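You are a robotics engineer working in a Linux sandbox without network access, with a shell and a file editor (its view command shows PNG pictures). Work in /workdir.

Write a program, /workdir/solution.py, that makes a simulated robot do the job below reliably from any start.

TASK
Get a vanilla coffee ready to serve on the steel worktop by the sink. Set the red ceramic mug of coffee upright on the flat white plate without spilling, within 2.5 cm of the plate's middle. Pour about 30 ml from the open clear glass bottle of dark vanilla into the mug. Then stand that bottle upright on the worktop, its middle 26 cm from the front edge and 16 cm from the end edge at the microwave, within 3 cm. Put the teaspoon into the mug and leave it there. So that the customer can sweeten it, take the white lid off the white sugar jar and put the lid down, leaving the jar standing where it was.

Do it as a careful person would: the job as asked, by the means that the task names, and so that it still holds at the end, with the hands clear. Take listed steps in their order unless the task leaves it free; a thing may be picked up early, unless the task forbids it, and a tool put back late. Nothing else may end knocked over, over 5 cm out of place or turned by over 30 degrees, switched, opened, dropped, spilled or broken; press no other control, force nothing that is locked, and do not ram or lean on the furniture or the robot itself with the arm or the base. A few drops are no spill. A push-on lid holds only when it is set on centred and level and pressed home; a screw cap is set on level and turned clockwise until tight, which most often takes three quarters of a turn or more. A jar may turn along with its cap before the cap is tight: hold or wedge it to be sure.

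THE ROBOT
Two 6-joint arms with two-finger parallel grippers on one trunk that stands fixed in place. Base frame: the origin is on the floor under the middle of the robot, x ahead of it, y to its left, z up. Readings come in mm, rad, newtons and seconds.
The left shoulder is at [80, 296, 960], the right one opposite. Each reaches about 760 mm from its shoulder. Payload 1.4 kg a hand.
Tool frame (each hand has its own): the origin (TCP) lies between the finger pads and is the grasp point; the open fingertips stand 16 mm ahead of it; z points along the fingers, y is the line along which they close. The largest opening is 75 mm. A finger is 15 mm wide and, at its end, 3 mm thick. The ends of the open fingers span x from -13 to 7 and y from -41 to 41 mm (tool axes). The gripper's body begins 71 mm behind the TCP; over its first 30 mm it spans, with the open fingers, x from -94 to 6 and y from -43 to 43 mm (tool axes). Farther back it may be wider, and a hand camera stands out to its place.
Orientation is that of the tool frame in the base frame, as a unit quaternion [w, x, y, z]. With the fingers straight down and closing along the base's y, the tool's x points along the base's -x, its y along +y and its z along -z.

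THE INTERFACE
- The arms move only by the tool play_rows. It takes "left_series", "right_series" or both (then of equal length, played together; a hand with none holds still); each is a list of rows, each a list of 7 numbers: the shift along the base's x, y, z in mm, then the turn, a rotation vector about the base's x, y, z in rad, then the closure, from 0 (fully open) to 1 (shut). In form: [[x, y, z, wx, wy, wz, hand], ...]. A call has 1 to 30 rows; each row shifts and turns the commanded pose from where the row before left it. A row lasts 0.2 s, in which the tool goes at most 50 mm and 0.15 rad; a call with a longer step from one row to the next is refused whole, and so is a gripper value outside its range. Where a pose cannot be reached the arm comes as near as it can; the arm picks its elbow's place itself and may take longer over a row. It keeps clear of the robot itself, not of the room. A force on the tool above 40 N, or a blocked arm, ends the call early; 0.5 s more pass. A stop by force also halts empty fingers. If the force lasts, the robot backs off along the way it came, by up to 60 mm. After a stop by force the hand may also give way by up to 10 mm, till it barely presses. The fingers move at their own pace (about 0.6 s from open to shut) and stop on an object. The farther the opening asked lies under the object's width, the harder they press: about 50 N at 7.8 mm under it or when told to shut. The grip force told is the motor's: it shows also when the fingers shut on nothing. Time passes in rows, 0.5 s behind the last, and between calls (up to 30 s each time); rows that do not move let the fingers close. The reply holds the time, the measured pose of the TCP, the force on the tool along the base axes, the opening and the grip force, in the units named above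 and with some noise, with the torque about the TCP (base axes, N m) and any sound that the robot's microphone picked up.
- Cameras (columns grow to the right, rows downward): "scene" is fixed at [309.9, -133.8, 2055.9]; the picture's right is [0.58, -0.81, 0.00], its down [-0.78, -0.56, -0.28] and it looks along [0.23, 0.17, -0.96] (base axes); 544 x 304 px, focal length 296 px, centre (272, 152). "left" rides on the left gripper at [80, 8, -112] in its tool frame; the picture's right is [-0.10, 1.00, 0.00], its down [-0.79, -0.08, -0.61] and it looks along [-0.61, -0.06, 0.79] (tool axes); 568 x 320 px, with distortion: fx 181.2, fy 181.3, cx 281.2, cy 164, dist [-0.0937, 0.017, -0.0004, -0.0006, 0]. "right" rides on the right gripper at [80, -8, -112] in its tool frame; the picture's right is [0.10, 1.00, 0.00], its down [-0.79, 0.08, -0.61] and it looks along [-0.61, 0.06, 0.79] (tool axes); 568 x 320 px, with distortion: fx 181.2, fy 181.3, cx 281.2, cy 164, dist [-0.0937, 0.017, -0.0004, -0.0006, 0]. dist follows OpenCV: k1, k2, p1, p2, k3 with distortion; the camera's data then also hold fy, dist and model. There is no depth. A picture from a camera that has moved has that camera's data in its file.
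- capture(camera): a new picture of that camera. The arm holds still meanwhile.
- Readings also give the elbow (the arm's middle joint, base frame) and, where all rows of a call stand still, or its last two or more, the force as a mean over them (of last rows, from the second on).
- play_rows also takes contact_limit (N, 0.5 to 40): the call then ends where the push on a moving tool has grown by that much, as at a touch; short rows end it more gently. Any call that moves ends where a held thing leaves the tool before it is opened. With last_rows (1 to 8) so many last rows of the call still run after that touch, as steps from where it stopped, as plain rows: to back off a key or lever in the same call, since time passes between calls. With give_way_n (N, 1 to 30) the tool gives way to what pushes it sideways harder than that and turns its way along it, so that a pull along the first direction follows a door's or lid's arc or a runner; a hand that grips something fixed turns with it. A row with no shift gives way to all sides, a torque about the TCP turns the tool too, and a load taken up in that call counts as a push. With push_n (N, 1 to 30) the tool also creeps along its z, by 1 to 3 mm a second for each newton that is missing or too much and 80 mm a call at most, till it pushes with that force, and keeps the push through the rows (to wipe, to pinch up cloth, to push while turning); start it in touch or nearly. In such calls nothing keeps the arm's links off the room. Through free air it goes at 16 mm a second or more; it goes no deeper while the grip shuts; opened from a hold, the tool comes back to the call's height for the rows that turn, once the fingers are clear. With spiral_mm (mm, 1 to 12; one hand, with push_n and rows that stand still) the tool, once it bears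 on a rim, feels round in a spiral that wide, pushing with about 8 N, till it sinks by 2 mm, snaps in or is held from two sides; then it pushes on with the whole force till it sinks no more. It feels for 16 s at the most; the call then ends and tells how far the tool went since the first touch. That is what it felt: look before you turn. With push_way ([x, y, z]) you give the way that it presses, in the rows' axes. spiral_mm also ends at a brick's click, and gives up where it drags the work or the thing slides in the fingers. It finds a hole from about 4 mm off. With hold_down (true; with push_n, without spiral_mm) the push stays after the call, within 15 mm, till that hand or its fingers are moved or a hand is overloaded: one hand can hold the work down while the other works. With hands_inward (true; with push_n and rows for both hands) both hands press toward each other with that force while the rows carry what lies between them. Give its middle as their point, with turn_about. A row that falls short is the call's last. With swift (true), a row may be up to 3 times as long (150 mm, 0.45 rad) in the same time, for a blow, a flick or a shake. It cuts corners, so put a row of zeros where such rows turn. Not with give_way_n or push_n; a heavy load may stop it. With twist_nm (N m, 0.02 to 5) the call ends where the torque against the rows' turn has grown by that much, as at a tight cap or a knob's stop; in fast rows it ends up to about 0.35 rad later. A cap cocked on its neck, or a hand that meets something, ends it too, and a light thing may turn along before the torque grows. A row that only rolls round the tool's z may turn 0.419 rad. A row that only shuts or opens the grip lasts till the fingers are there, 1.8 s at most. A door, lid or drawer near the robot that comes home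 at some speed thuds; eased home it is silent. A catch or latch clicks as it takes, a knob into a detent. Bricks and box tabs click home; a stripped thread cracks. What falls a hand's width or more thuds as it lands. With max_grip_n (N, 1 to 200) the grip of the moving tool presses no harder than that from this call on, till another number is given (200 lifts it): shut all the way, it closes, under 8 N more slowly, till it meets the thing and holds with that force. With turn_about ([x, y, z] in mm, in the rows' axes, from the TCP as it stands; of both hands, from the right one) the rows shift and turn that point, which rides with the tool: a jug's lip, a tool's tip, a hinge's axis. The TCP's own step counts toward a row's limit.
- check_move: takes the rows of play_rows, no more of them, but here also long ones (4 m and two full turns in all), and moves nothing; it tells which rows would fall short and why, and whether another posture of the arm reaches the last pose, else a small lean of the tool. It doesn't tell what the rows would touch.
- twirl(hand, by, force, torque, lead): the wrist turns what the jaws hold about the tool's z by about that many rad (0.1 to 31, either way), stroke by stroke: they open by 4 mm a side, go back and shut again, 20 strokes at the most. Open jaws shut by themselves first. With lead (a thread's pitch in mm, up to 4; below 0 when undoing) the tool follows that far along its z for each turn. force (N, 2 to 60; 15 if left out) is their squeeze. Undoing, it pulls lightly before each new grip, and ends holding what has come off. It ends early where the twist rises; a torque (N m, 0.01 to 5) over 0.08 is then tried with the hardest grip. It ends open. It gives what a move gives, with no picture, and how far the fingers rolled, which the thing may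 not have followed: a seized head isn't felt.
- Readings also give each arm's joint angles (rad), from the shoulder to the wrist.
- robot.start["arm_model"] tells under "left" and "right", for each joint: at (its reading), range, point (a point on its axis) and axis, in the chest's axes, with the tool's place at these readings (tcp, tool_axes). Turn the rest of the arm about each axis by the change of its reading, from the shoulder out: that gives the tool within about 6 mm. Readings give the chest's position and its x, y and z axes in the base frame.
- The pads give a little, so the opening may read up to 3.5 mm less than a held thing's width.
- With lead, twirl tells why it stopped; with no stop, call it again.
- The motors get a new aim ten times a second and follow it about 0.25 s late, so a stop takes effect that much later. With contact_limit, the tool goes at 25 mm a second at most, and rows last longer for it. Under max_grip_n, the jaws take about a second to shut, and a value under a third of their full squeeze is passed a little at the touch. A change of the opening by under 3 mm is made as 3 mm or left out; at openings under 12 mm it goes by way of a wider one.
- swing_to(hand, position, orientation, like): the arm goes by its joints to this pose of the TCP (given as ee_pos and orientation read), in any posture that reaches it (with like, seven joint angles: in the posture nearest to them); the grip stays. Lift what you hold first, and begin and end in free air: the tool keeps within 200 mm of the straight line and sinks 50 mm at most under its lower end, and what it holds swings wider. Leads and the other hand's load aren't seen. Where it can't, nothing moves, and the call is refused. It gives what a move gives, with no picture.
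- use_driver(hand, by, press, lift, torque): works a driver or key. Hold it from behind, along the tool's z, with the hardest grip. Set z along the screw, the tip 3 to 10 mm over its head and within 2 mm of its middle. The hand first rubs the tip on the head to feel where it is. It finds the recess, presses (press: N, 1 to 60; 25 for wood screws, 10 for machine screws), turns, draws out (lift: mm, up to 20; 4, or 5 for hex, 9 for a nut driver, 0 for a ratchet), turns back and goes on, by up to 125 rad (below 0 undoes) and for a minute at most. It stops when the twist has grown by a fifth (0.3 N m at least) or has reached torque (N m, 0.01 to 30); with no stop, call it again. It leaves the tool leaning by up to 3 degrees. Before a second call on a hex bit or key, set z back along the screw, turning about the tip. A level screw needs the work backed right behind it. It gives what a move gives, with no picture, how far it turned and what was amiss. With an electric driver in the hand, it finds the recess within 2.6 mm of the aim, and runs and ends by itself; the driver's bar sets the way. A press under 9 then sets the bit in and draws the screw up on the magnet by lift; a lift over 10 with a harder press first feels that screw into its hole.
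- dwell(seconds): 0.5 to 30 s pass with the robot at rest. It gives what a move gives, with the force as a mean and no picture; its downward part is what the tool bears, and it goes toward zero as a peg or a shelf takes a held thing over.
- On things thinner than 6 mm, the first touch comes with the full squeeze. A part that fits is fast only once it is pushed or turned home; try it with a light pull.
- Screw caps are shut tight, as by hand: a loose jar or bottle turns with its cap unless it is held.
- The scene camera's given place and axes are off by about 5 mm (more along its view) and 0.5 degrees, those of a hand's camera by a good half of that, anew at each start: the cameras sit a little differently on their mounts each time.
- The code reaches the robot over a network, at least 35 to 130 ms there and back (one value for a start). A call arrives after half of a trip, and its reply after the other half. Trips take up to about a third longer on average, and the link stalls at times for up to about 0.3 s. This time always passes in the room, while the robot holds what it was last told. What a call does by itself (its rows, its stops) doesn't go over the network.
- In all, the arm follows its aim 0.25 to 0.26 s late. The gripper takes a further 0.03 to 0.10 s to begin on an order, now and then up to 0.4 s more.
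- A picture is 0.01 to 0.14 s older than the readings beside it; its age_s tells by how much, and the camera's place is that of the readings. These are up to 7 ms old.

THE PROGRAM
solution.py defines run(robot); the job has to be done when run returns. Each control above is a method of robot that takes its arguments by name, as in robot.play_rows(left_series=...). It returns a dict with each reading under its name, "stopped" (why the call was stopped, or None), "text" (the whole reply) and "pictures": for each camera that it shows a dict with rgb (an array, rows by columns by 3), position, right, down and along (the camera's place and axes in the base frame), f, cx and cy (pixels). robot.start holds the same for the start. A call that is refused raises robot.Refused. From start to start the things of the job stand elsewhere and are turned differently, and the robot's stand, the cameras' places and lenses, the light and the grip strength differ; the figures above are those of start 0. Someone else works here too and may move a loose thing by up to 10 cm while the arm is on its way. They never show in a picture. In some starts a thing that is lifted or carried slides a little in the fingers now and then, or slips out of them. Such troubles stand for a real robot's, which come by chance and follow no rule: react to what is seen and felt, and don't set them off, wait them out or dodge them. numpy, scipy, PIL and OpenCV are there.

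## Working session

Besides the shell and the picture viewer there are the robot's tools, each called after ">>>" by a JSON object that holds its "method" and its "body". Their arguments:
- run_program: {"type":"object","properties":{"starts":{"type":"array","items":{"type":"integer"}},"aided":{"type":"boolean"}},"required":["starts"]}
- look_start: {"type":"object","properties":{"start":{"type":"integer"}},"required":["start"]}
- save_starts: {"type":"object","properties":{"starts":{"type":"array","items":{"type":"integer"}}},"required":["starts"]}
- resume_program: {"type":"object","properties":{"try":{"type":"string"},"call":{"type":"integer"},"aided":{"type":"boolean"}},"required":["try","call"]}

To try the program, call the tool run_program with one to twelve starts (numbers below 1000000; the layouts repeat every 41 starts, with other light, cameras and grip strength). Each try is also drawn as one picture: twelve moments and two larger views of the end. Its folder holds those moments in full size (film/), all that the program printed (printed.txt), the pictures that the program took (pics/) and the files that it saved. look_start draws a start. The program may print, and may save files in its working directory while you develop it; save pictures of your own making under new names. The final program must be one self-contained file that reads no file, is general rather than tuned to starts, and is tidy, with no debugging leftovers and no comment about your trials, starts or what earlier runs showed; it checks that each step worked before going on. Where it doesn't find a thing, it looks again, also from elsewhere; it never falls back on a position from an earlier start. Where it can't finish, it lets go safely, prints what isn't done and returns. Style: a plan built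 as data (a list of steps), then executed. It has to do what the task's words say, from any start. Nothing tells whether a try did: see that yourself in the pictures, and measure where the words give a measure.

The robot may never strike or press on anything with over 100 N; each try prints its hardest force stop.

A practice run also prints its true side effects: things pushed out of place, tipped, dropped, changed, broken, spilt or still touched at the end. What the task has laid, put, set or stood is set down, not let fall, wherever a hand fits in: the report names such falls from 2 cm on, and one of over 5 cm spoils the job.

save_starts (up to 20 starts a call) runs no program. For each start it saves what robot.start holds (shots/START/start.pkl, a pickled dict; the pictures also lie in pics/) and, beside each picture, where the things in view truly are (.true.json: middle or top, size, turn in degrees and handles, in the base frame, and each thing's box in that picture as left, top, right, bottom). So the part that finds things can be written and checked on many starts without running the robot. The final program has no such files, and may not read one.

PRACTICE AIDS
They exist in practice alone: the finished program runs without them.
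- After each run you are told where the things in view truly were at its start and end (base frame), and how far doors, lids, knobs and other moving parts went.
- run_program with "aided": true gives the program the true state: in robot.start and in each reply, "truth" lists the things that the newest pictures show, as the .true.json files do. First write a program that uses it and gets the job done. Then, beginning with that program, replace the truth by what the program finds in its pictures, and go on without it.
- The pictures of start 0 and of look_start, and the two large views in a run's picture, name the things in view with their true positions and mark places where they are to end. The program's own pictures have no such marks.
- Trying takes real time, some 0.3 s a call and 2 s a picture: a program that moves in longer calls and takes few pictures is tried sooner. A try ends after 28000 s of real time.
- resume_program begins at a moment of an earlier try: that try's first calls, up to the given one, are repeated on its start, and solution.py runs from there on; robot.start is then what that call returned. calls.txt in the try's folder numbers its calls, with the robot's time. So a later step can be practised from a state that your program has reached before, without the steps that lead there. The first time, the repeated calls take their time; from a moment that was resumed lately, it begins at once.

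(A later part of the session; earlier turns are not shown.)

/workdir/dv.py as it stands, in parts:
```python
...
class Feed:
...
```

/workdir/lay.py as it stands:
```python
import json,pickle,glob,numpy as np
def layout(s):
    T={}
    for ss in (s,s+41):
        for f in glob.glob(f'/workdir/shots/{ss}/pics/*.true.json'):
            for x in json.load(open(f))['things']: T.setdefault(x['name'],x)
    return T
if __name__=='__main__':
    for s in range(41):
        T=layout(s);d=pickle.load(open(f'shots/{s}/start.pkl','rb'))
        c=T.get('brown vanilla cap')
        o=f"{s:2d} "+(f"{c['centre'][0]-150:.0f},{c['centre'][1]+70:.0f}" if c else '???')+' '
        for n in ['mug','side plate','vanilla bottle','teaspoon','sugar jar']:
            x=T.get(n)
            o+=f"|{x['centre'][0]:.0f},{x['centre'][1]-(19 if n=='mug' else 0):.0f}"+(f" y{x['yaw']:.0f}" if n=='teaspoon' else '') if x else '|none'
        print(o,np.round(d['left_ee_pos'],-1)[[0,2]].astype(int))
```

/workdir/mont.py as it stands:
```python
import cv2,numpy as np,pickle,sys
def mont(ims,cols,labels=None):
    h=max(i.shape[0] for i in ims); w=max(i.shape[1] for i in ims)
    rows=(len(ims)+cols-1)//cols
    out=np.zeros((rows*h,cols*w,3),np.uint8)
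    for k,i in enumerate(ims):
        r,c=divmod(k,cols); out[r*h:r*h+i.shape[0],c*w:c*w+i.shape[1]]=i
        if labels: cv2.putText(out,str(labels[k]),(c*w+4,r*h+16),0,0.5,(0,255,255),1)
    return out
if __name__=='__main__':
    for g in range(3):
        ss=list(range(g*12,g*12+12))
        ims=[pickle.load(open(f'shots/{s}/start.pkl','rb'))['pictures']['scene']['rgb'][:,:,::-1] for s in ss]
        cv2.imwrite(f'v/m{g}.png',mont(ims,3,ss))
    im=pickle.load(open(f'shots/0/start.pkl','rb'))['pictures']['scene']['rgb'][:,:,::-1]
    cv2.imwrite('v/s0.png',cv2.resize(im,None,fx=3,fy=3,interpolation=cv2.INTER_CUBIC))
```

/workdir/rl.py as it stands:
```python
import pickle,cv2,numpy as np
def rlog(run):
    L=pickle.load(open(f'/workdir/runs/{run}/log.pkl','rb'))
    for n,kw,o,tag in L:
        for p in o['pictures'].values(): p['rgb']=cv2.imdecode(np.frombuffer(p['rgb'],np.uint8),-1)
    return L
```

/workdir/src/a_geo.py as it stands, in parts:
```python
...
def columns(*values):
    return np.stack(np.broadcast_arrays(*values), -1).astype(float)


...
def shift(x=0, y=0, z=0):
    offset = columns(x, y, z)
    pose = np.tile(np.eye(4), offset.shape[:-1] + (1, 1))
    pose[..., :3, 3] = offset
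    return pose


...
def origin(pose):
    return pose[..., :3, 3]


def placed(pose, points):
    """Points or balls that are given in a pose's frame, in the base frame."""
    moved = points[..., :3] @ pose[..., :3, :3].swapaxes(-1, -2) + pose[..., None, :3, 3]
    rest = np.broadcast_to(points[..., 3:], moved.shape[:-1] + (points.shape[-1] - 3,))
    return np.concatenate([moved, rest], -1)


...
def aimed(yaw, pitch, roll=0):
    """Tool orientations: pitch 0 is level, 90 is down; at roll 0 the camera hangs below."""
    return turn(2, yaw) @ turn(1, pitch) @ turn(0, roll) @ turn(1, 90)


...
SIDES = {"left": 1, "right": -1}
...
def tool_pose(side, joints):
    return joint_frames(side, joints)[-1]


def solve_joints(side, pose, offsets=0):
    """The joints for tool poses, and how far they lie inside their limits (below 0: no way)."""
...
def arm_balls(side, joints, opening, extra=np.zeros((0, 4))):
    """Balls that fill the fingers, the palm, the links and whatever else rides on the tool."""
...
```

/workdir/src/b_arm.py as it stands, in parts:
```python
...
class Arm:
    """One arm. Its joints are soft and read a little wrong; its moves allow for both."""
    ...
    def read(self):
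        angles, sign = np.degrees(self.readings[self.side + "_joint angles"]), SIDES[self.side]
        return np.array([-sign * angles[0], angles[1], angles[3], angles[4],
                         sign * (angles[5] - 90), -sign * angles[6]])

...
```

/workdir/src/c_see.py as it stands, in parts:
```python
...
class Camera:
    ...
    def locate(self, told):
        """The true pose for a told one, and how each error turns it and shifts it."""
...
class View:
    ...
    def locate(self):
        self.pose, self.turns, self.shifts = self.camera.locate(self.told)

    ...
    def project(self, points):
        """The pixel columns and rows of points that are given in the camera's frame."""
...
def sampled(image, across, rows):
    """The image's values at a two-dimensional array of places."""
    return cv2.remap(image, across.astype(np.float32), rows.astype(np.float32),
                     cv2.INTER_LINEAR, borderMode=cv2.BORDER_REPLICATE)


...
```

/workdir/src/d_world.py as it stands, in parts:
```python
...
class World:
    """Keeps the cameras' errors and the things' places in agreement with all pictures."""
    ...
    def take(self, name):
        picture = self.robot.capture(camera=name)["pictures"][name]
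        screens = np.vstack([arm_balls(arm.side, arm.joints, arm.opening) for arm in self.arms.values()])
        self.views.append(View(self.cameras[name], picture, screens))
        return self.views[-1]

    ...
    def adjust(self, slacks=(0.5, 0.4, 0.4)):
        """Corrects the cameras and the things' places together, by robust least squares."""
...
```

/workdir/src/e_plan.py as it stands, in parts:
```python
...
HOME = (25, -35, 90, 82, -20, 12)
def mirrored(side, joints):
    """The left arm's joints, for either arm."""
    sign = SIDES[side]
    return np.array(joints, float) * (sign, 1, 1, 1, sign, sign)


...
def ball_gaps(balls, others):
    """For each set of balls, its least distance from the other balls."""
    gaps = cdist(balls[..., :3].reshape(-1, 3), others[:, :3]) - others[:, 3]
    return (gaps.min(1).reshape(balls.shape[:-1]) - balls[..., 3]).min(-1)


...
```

View /workdir/start0/pics/000_scene.png

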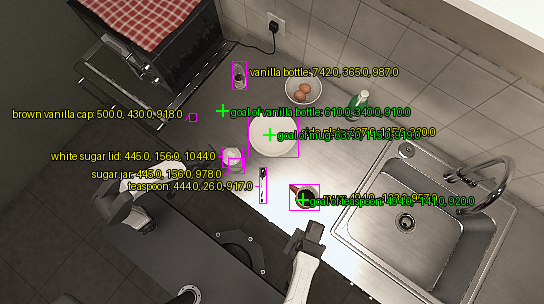

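```bash
cd /workdir; cat old/e9.py; echo ------; cat old/e10.py; echo -----; cat old/base2.py; echo; cat runs/014_start0/calls.txt | head -80
```

```text
def extra(o): return [l for l in o['text'].split('\n') if not l.startswith(('left_','right_','chest','time','left j','right j'))]
def pour_pose(m,phi,sig,al,th,hh,up):
    Rb=rz(np.radians(phi))@ry(np.radians(al))@rz(np.radians(sig));R=Rb@tool(0,th)
    d=rz(np.radians(phi))[:,0]
    return m-d*12+[0,0,up]-Rb[:,2]*(154-hh),R
def plan(m):
    best=[]
    for phi in range(-180,180,10):
        for sig in(-90,-75,-60,-45,45,60,75,90):
            mg=min(margin('left',*pour_pose(m,phi,sig,al,22,65,50)) for al in(40,70,90,105))
            if mg>0.1: best.append((abs(sig),-round(mg,2),phi,sig))
    return sorted(best)
def watch(m,pts):
    out=[]
    rng=np.random.default_rng(0)
    for _ in range(20000):
        az=rng.uniform(0,6.28);el=np.radians(rng.uniform(45,60));d=rng.uniform(170,230)
        C=m+d*np.array([np.cos(az)*np.cos(el),np.sin(az)*np.cos(el),np.sin(el)])
        R=tool(rng.uniform(-40,90),rng.uniform(20,70),rng.uniform(-90,90));p=C-R@[80,-8,-112]
        v=R.T@(m-C);z=v@[-.61,.06,.79];u=v@[.1,1,0]/z;w=v@[-.79,.08,-.61]/z
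        if z<0 or abs(u)>1.1 or w<-.6 or w>-.3+.6*(abs(u)>.85) or margin('right',p,R)<0.1: continue
        B=hand_balls(75);Q=p+B[:,:3]@R.T
        c=(np.linalg.norm(Q[:,None]-pts[None,:,:3],axis=-1)-B[:,3,None]-pts[None,:,3]).min()
        out.append((min(c,50)-20*np.hypot(u,w),c,p,R,u,w))
    return max(out,key=lambda t:t[0])
def run(robot):
    x=Y(robot);T=x.truth
    x.go('left',[330,330,1100],tool(0,35));x.go('right',[250,-300,1100],tool(0,45))
    b=np.array(T['vanilla bottle']['centre']);b[2]=975;R=tool(5,22);a=R[:,2]*[1,1,0]
    x.go('left',b-a*90+[0,0,30],R,fix=1);x.go('left',b,v=15,fix=2);x.cap('left','at')
    o=x.go('left',g=1,hold=5);print(o['left_opening']);x.go('left',b+[-20,0,50],v=10,fix=1);x.cap('left','up');x.tr('vanilla bottle');print(x.true('left')[0])
    x.go('left',[600,330,1150],fix=1)
    m=np.array([494,-142,1005.]);pl=plan(m);print(pl[:3],pl[-1]);_,_,phi,sig=[t for t in pl if t[0]>=60][0]
    pts=[]
    for al in(40,70,90,105):
        p,R=pour_pose(m,phi,sig,al,22,65,50);B=hand_balls(50);pts.append(np.c_[p+B[:,:3]@R.T,B[:,3]])
        pts.append([[*(p+R@tool(0,22).T@[0,0,k]),26] for k in(-50,-20,10,40,70)])
    s,c,pw,Rw,u,w=watch(m,np.vstack(pts));print('watch',c,pw,u,w,phi,sig)
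    x.go('right',pw,Rw,hold=3);x.cap('right','w0')
    p,R=pour_pose(m,phi,sig,0,22,65,230);x.go('left',p,R)
    x.go('left',*pour_pose(m,phi,sig,40,22,65,140));x.go('left',*pour_pose(m,phi,sig,70,22,65,70))
    pickle.dump((phi,sig),open('pp.pkl','wb'))
    x.cap('right','70');x.cap('left','70');x.cap('scene','70');x.tr('vanilla bottle')
    x.save()
------
def run(robot):
    x=Y(robot);T=x.truth;x.grip['left']=1
    m=np.array([494,-142,1005.]);phi,sig=20,-60
    x.cmd['left']=(lambda p,R:fk('left',ik('left',p-B,R)-OFF['left']))(*pour_pose(m,phi,sig,70,22,65,70))
    for al in range(74,108,3):
        o=x.go('left',*pour_pose(m+[8,3,0],phi,sig,al,22,65,65),hold=6);x.cap('right',str(al));x.cap('left',str(al));print(al,T['vanilla bottle']['centre'],T['vanilla bottle']['tilt'],extra(o),[k for k in T['vanilla bottle'] if k not in('name','centre','size','yaw','tilt','foot_top_z')])
    x.go('left',*pour_pose(m,phi,sig,70,22,65,80));x.go('left',*pour_pose(m,phi,sig,40,22,65,140));x.go('left',*pour_pose(m+[0,100,0],phi,sig,0,22,65,230));x.cap('right','end');x.cap('left','end')
    x.save()
-----
def fk(h,q):
    p=np.array([60,300 if h=='left' else -300,960.]);R=rz(q[0])
    p=p+R@[20,0,0];R=R@ry(q[1]);p=p+R@[0,0,264];R=R@ry(q[2]-np.pi/2)
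    p=p+R@[245,0,60];R=R@ry(q[3]);p=p+R@[74,0,0];R=R@rz(q[4])@rx(q[5])@R0
    return p+R@[44,0,166.3],R
OFF={'left':np.radians([-.86,-.49,.1,-2,2.8,3.04]),'right':np.radians([.52,.22,0,-.66,-1.71,-3.22])}
B=np.array([0,-4,3.])
class Y(X):
    def true(s,h):
        p,R=fk(h,ik(h,*s.pose(h))+OFF[h]);return p+B,R
    def go(s,h,p=None,R=None,fix=0,**kw):
        if p is None: p=s.want[h][0]
        if R is None: R=s.want[h][1]
        p=np.array(p,float);s.want=getattr(s,'want',{});s.want[h]=(p,R)
        q=ik(h,p-B,R)
        pc,Rc=fk(h,q-OFF[h]);o=s.move(h,pc,Rc,**kw)
        for _ in range(fix):
            e=p-s.true(h)[0]
            if np.abs(e).max()>1.5: o=s.move(h,s.cmd[h][0]+e,hold=1)
        return o
    def tr(s,*n):
        print('  T',[(k[:9],s.truth[k]['centre'],s.truth[k]['yaw'],s.truth[k]['tilt']) for k in n])
    def cap(s,c,tag=''):
        o=X.cap(s,c,tag);o['state']={k:v for k,v in s.last.items() if k not in('pictures','truth')};return o

1 2.2 s play_rows
2 4.5 s play_rows
3 7.5 s play_rows
4 8.5 s play_rows
5 10.3 s play_rows
6 11.2 s play_rows
7 12.2 s play_rows
8 12.3 s capture
9 14.1 s play_rows
10 15.8 s play_rows
11 17.0 s play_rows
12 17.1 s capture
13 18.9 s play_rows
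14 19.9 s play_rows
15 24.9 s play_rows
16 25.0 s capture
17 28.9 s play_rows
18 30.7 s play_rows
19 32.3 s play_rows
20 34.2 s play_rows
21 34.3 s capture
22 34.4 s capture
23 36.4 s play_rows
24 36.4 s capture
25 36.5 s capture
26 38.7 s play_rows
27 38.8 s capture
28 38.9 s capture
29 40.8 s play_rows
30 40.9 s capture
31 41.0 s capture
32 43.0 s play_rows
33 43.0 s capture
34 43.1 s capture
35 45.1 s play_rows
36 45.2 s capture
37 45.3 s capture
38 47.2 s play_rows
39 47.3 s capture
40 47.4 s capture
41 49.4 s play_rows
42 49.5 s capture
43 49.5 s capture
44 51.5 s play_rows
45 51.6 s capture
46 51.6 s capture
47 53.6 s play_rows
48 53.7 s capture
49 53.8 s capture
50 55.7 s play_rows
51 55.8 s capture
52 55.9 s capture
53 57.9 s play_rows
54 57.9 s capture
55 58.0 s capture
56 59.8 s play_rows
57 61.4 s play_rows
58 63.1 s play_rows
59 63.2 s capture
60 63.3 s capture
```

View /workdir/runs/014_start0/film.png

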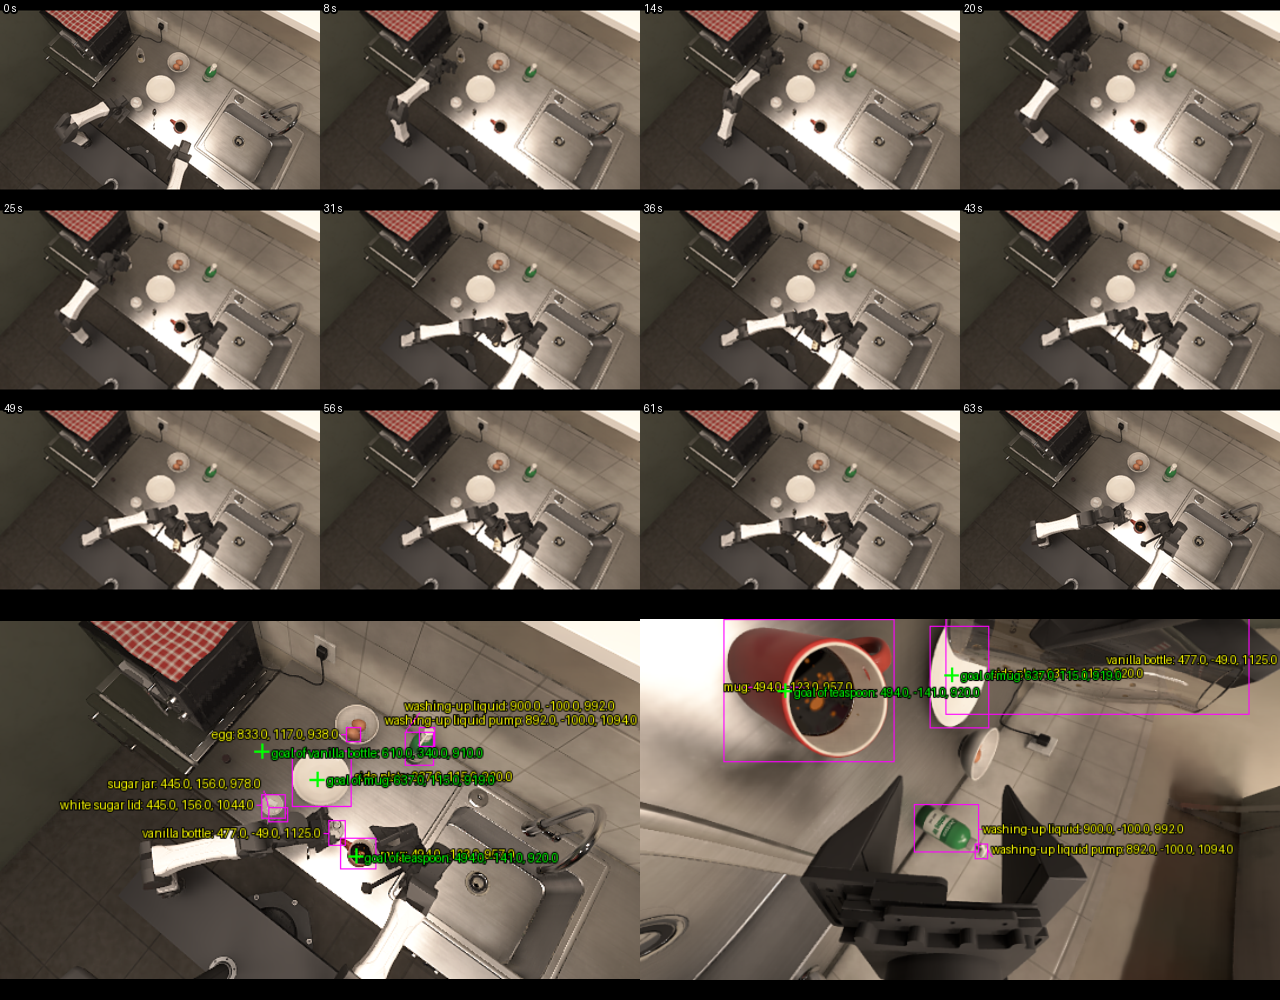

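```bash
cd /workdir; cat > t7.py <<'E'
import pickle,cv2,numpy as np,glob
from mont import mont
fs=sorted(glob.glob('runs/014_start0/pics/*right.png'));print(len(fs),fs[:3])
ims=[cv2.resize(cv2.imread(f)[0:160,60:300],None,fx=1.7,fy=1.7,interpolation=cv2.INTER_CUBIC) for f in fs[-13:-1]]
cv2.imwrite('v/a.png',mont(ims,3,list(range(74,108,3))))
E
python t7.py; cat runs/014_start0/printed.txt | head -5
```

```text
13 ['runs/014_start0/pics/027_right.png', 'runs/014_start0/pics/031_right.png', 'runs/014_start0/pics/034_right.png']
74 [420.0, -167.0, 1024.0] 72 [] []
77 [419.0, -168.0, 1032.0] 76 [] []
80 [419.0, -169.0, 1033.0] 78 [] []
83 [419.0, -169.0, 1039.0] 81 [] []
86 [418.0, -171.0, 1042.0] 84 [] []
```

View /workdir/v/a.png

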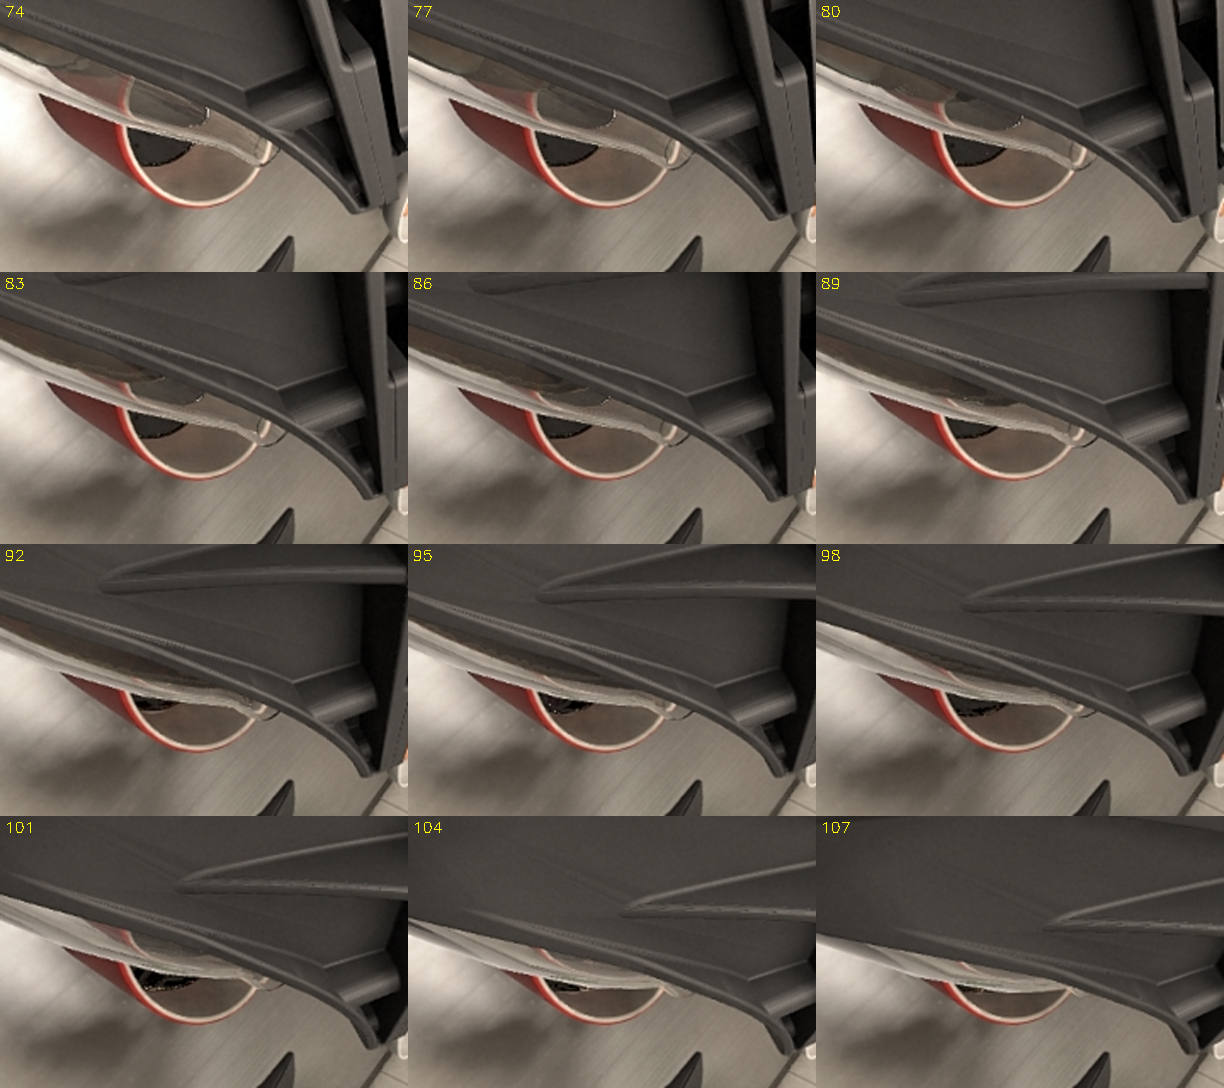

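```bash
cd /workdir; cat > t8.py <<'E'
from dv import *
def q(s,T): return solve_joints(s,T)[0]
st={'left':mirrored('left',HOME),'right':mirrored('right',HOME)}
def go(s,T):
    o='left' if s=='right' else 'right'
    j,m=solve_joints(s,T);path=np.linspace(st[s],j,20)
    print(s,round(float(m)),round(ball_gaps(arm_balls(s,path,75),arm_balls(o,st[o],75)).min()),arm_balls(s,path,75)[...,2].min().round());st[s]=j
go('left',shift(440,100,1230)@aimed(0,25))
go('right',shift(330,-130,1290)@aimed(0,15))
for roll in (0,90,-90): go('left',shift(400,20,1250)@aimed(-20,0,roll))
go('left',shift(440,100,1230)@aimed(0,0))
go('right',shift(360,-130,1270)@aimed(65,10,0))
for roll in (0,90,-90,0): go('left',shift(400,20,1240)@aimed(-20,0,roll))
go('left',shift(400,20,1240)@aimed(-75,0,0))
E
python t8.py
```

```text
left 32 349 1034.0
right 29 126 1034.0
left 57 63 1049.0
left 28 29 1049.0
left 28 29 1046.0
left 45 64 1046.0
right 31 105 1048.0
left 57 78 1048.0
left 28 49 1048.0
left 28 49 1046.0
left 57 78 1046.0
left 35 78 1048.0
```

>>> {"method": "run_program", "body": {"starts": [0]}}

```text
start 0: the program ran to its end; ended at 98 s after 63 calls; force stops 0; side effects: none; picture: runs/016_start0/film.png
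truly, at the start (base frame, mm): mug middle [494.0, -123.0, 957.0], turned 90.0 degrees; side plate middle [637.0, 115.0, 920.0], turned -99.0 degrees; vanilla bottle middle [742.0, 365.0, 987.0], turned -108.0 degrees; left back counter worktop top [662.0, 123.0, 910.0], turned -90.0 degrees; teaspoon middle [444.0, 26.0, 917.0], turned 35.0 degrees; sugar jar middle [445.0, 156.0, 978.0], turned -84.0 degrees; white sugar lid middle [445.0, 156.0, 1044.0], turned -84.0 degrees; brown vanilla cap middle [500.0, 430.0, 918.0], turned 90.0 degrees; back counter cupboard door middle [401.0, 178.0, 515.0], turned to 0.0 degrees (shut 0.0, open 94.0)
truly, at the end (base frame, mm): mug middle [494.0, -123.0, 957.0], turned 90.0 degrees; side plate middle [637.0, 115.0, 920.0], turned -99.0 degrees; vanilla bottle middle [742.0, 365.0, 987.0], turned -108.0 degrees; left back counter worktop top [662.0, 123.0, 910.0], turned -90.0 degrees; teaspoon middle [444.0, 26.0, 917.0], turned 35.0 degrees; sugar jar middle [445.0, 156.0, 978.0], turned -84.0 degrees; white sugar lid middle [445.0, 156.0, 1044.0], turned -84.0 degrees
truly, parts that move: back counter cupboard door turns from 0 (shut) to 94 (open) degrees: 0 at the start, 0 to 0 on the way, 0 at the end; microwave power dial turns from 0 (shut) to 180 (open) degrees: 180 at the start, 180 to 180 on the way, 180 at the end
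calls 64 real 189 cpu 6
```

```bash
cd /workdir; cat > t9.py <<'E'
from dv import *
L=rlog('016_start0');readings=dict(L[0][2]);arms={s:Arm(None,s,readings) for s in SIDES};f=Feed();w=World(f,arms);st=[]
for n,kw,o,tag in L[1:]:
    if n=='capture':
        f.o=o;w.take(kw['camera']);st.append((arms['left'].read.copy(),arms['left'].opening))
        if len(st)==7: w.adjust((4,3,2,1.5,1,.7,.5,.4))
    else: readings.update(o)
ims=[]
for v,(q,op) in list(zip(w.views,st))[7:]:
    if v.camera.name!='right': continue
    v.locate()
    im=cv2.resize(np.clip(255*(v.rgb[:,:,::-1]/255)**.6,0,255).astype(np.uint8),None,fx=1.1,fy=1.1,interpolation=cv2.INTER_CUBIC)
    B=placed(inv(v.pose),arm_balls('left',q+arms['left'].offsets,op))
    a,r=v.project(B)
    for x,y,b in zip(a,r,B):
        if b[2]>30: cv2.circle(im,(int(x*1.1),int(y*1.1)),int(1.1*181*b[3]/norm(b[:3])),(0,255,255),1)
    ims.append(im[::-1,::-1])
cv2.imwrite('v/a.png',mont(ims,2))
E
python t9.py
```

```text
(no output)
```

View /workdir/v/a.png

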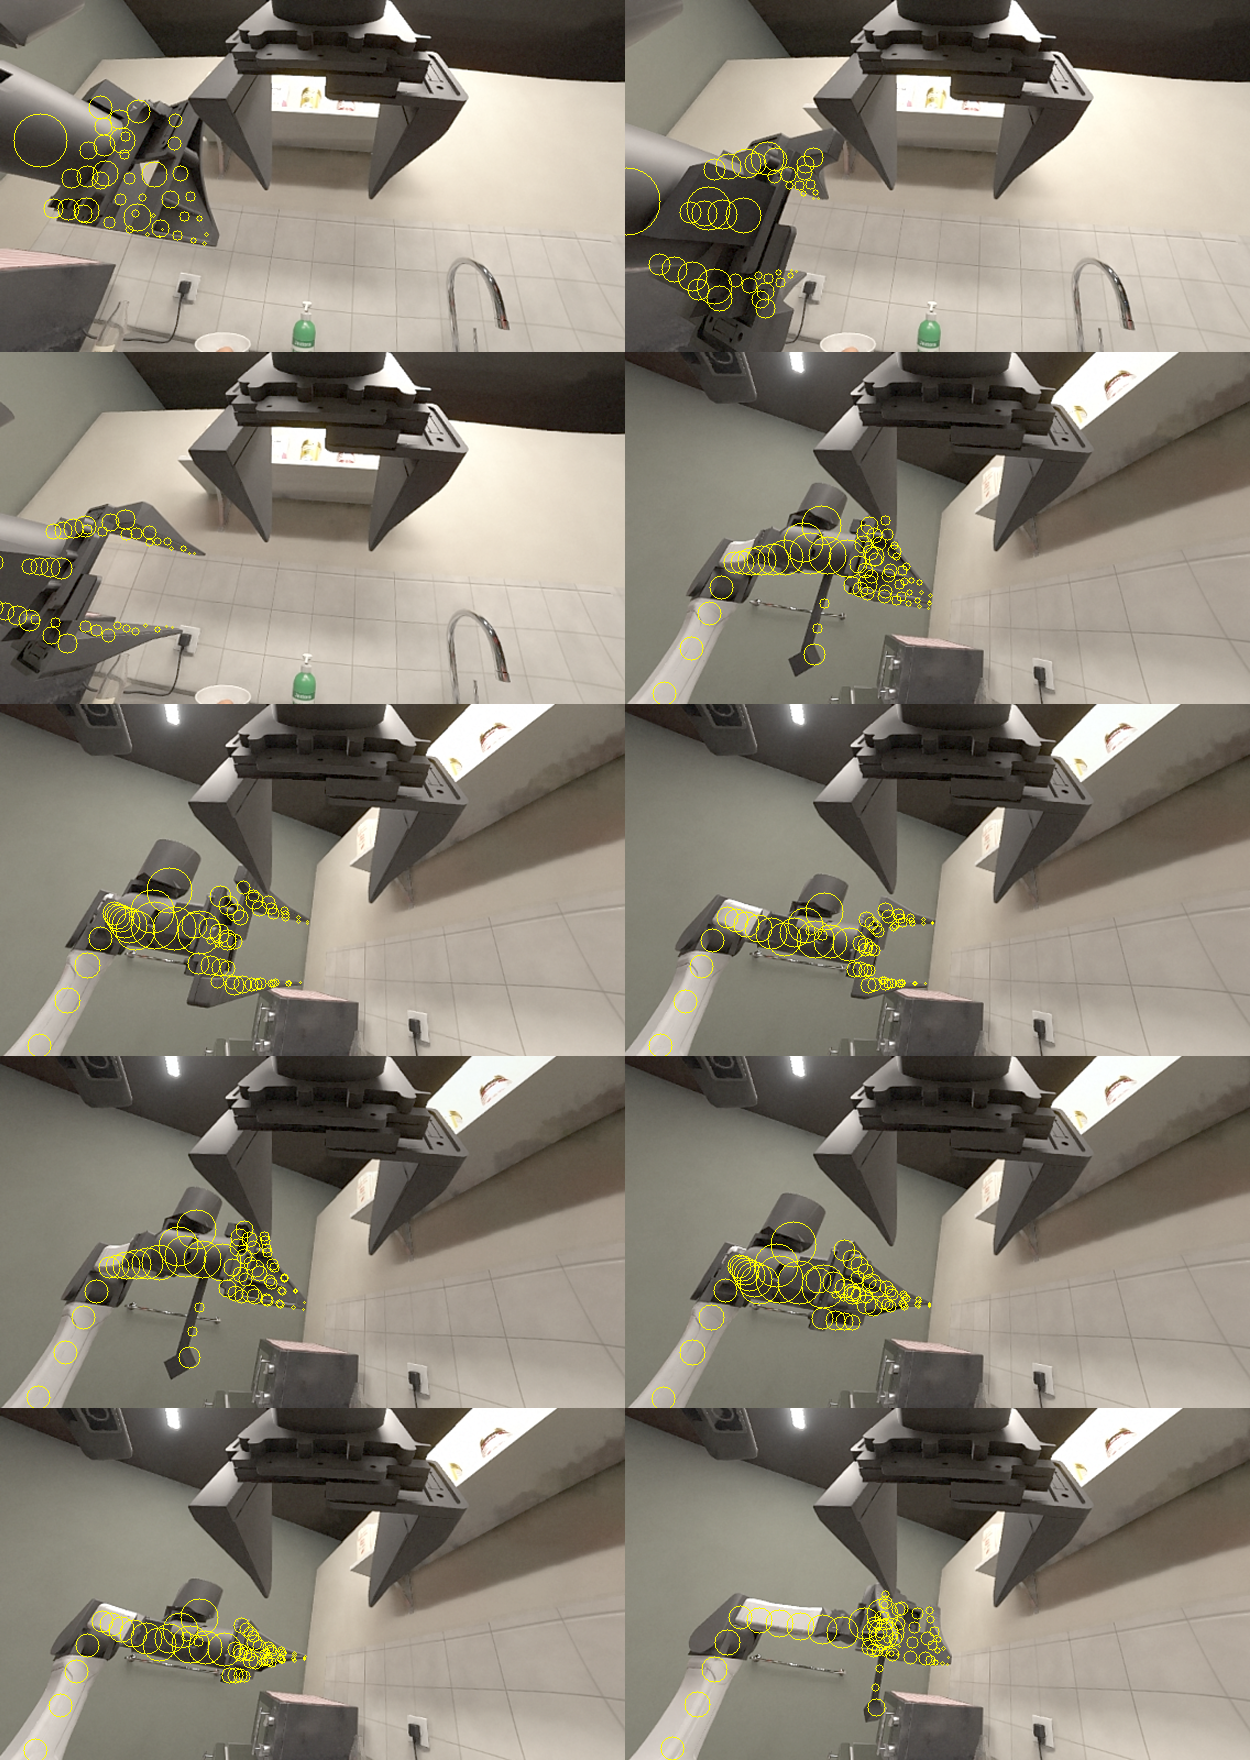

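```bash
cd /workdir; cat >> t9.py <<'E'
R=[(v,q,op) for v,(q,op) in list(zip(w.views,st))[7:] if v.camera.name=='right']
def rect(k,plane,off):
    v,q,op=R[k];T=tool_pose('left',q+arms['left'].offsets)
    print(k,origin(inv(T)@v.pose))
    u,z=np.meshgrid(np.arange(-160,130,.5),np.arange(-280,40,.5),indexing='ij')
    P=columns(u,off,z) if plane=='x' else columns(off,u,z)
    im=sampled(v.rgb,*v.project(placed(inv(v.pose)@T,P)))
    im=np.clip(255*(im[:,:,::-1]/255)**.6,0,255).astype(np.uint8).copy()
    for a in range(-160,130,20): cv2.line(im,(0,(a+160)*2),(640,(a+160)*2),(255,200,0) if a else (0,0,255),1);cv2.putText(im,str(a),(0,(a+160)*2),0,.4,(0,255,255))
    for a in range(-280,40,20): cv2.line(im,((a+280)*2,0),((a+280)*2,580),(255,200,0) if a else (0,0,255),1);cv2.putText(im,str(a),((a+280)*2,575),0,.35,(0,255,255))
    return im
cv2.imwrite('v/a.png',mont([rect(6,'x',0),rect(9,'x',0),rect(4,'y',0),rect(5,'y',-60)],2))
E
python t9.py
```

```text
6 [  27.9 -278.7   12.5]
9 [  28.5 -151.3  235.4]
4 [-279.5  -31.6   12.4]
5 [278.   29.9  13.7]
```

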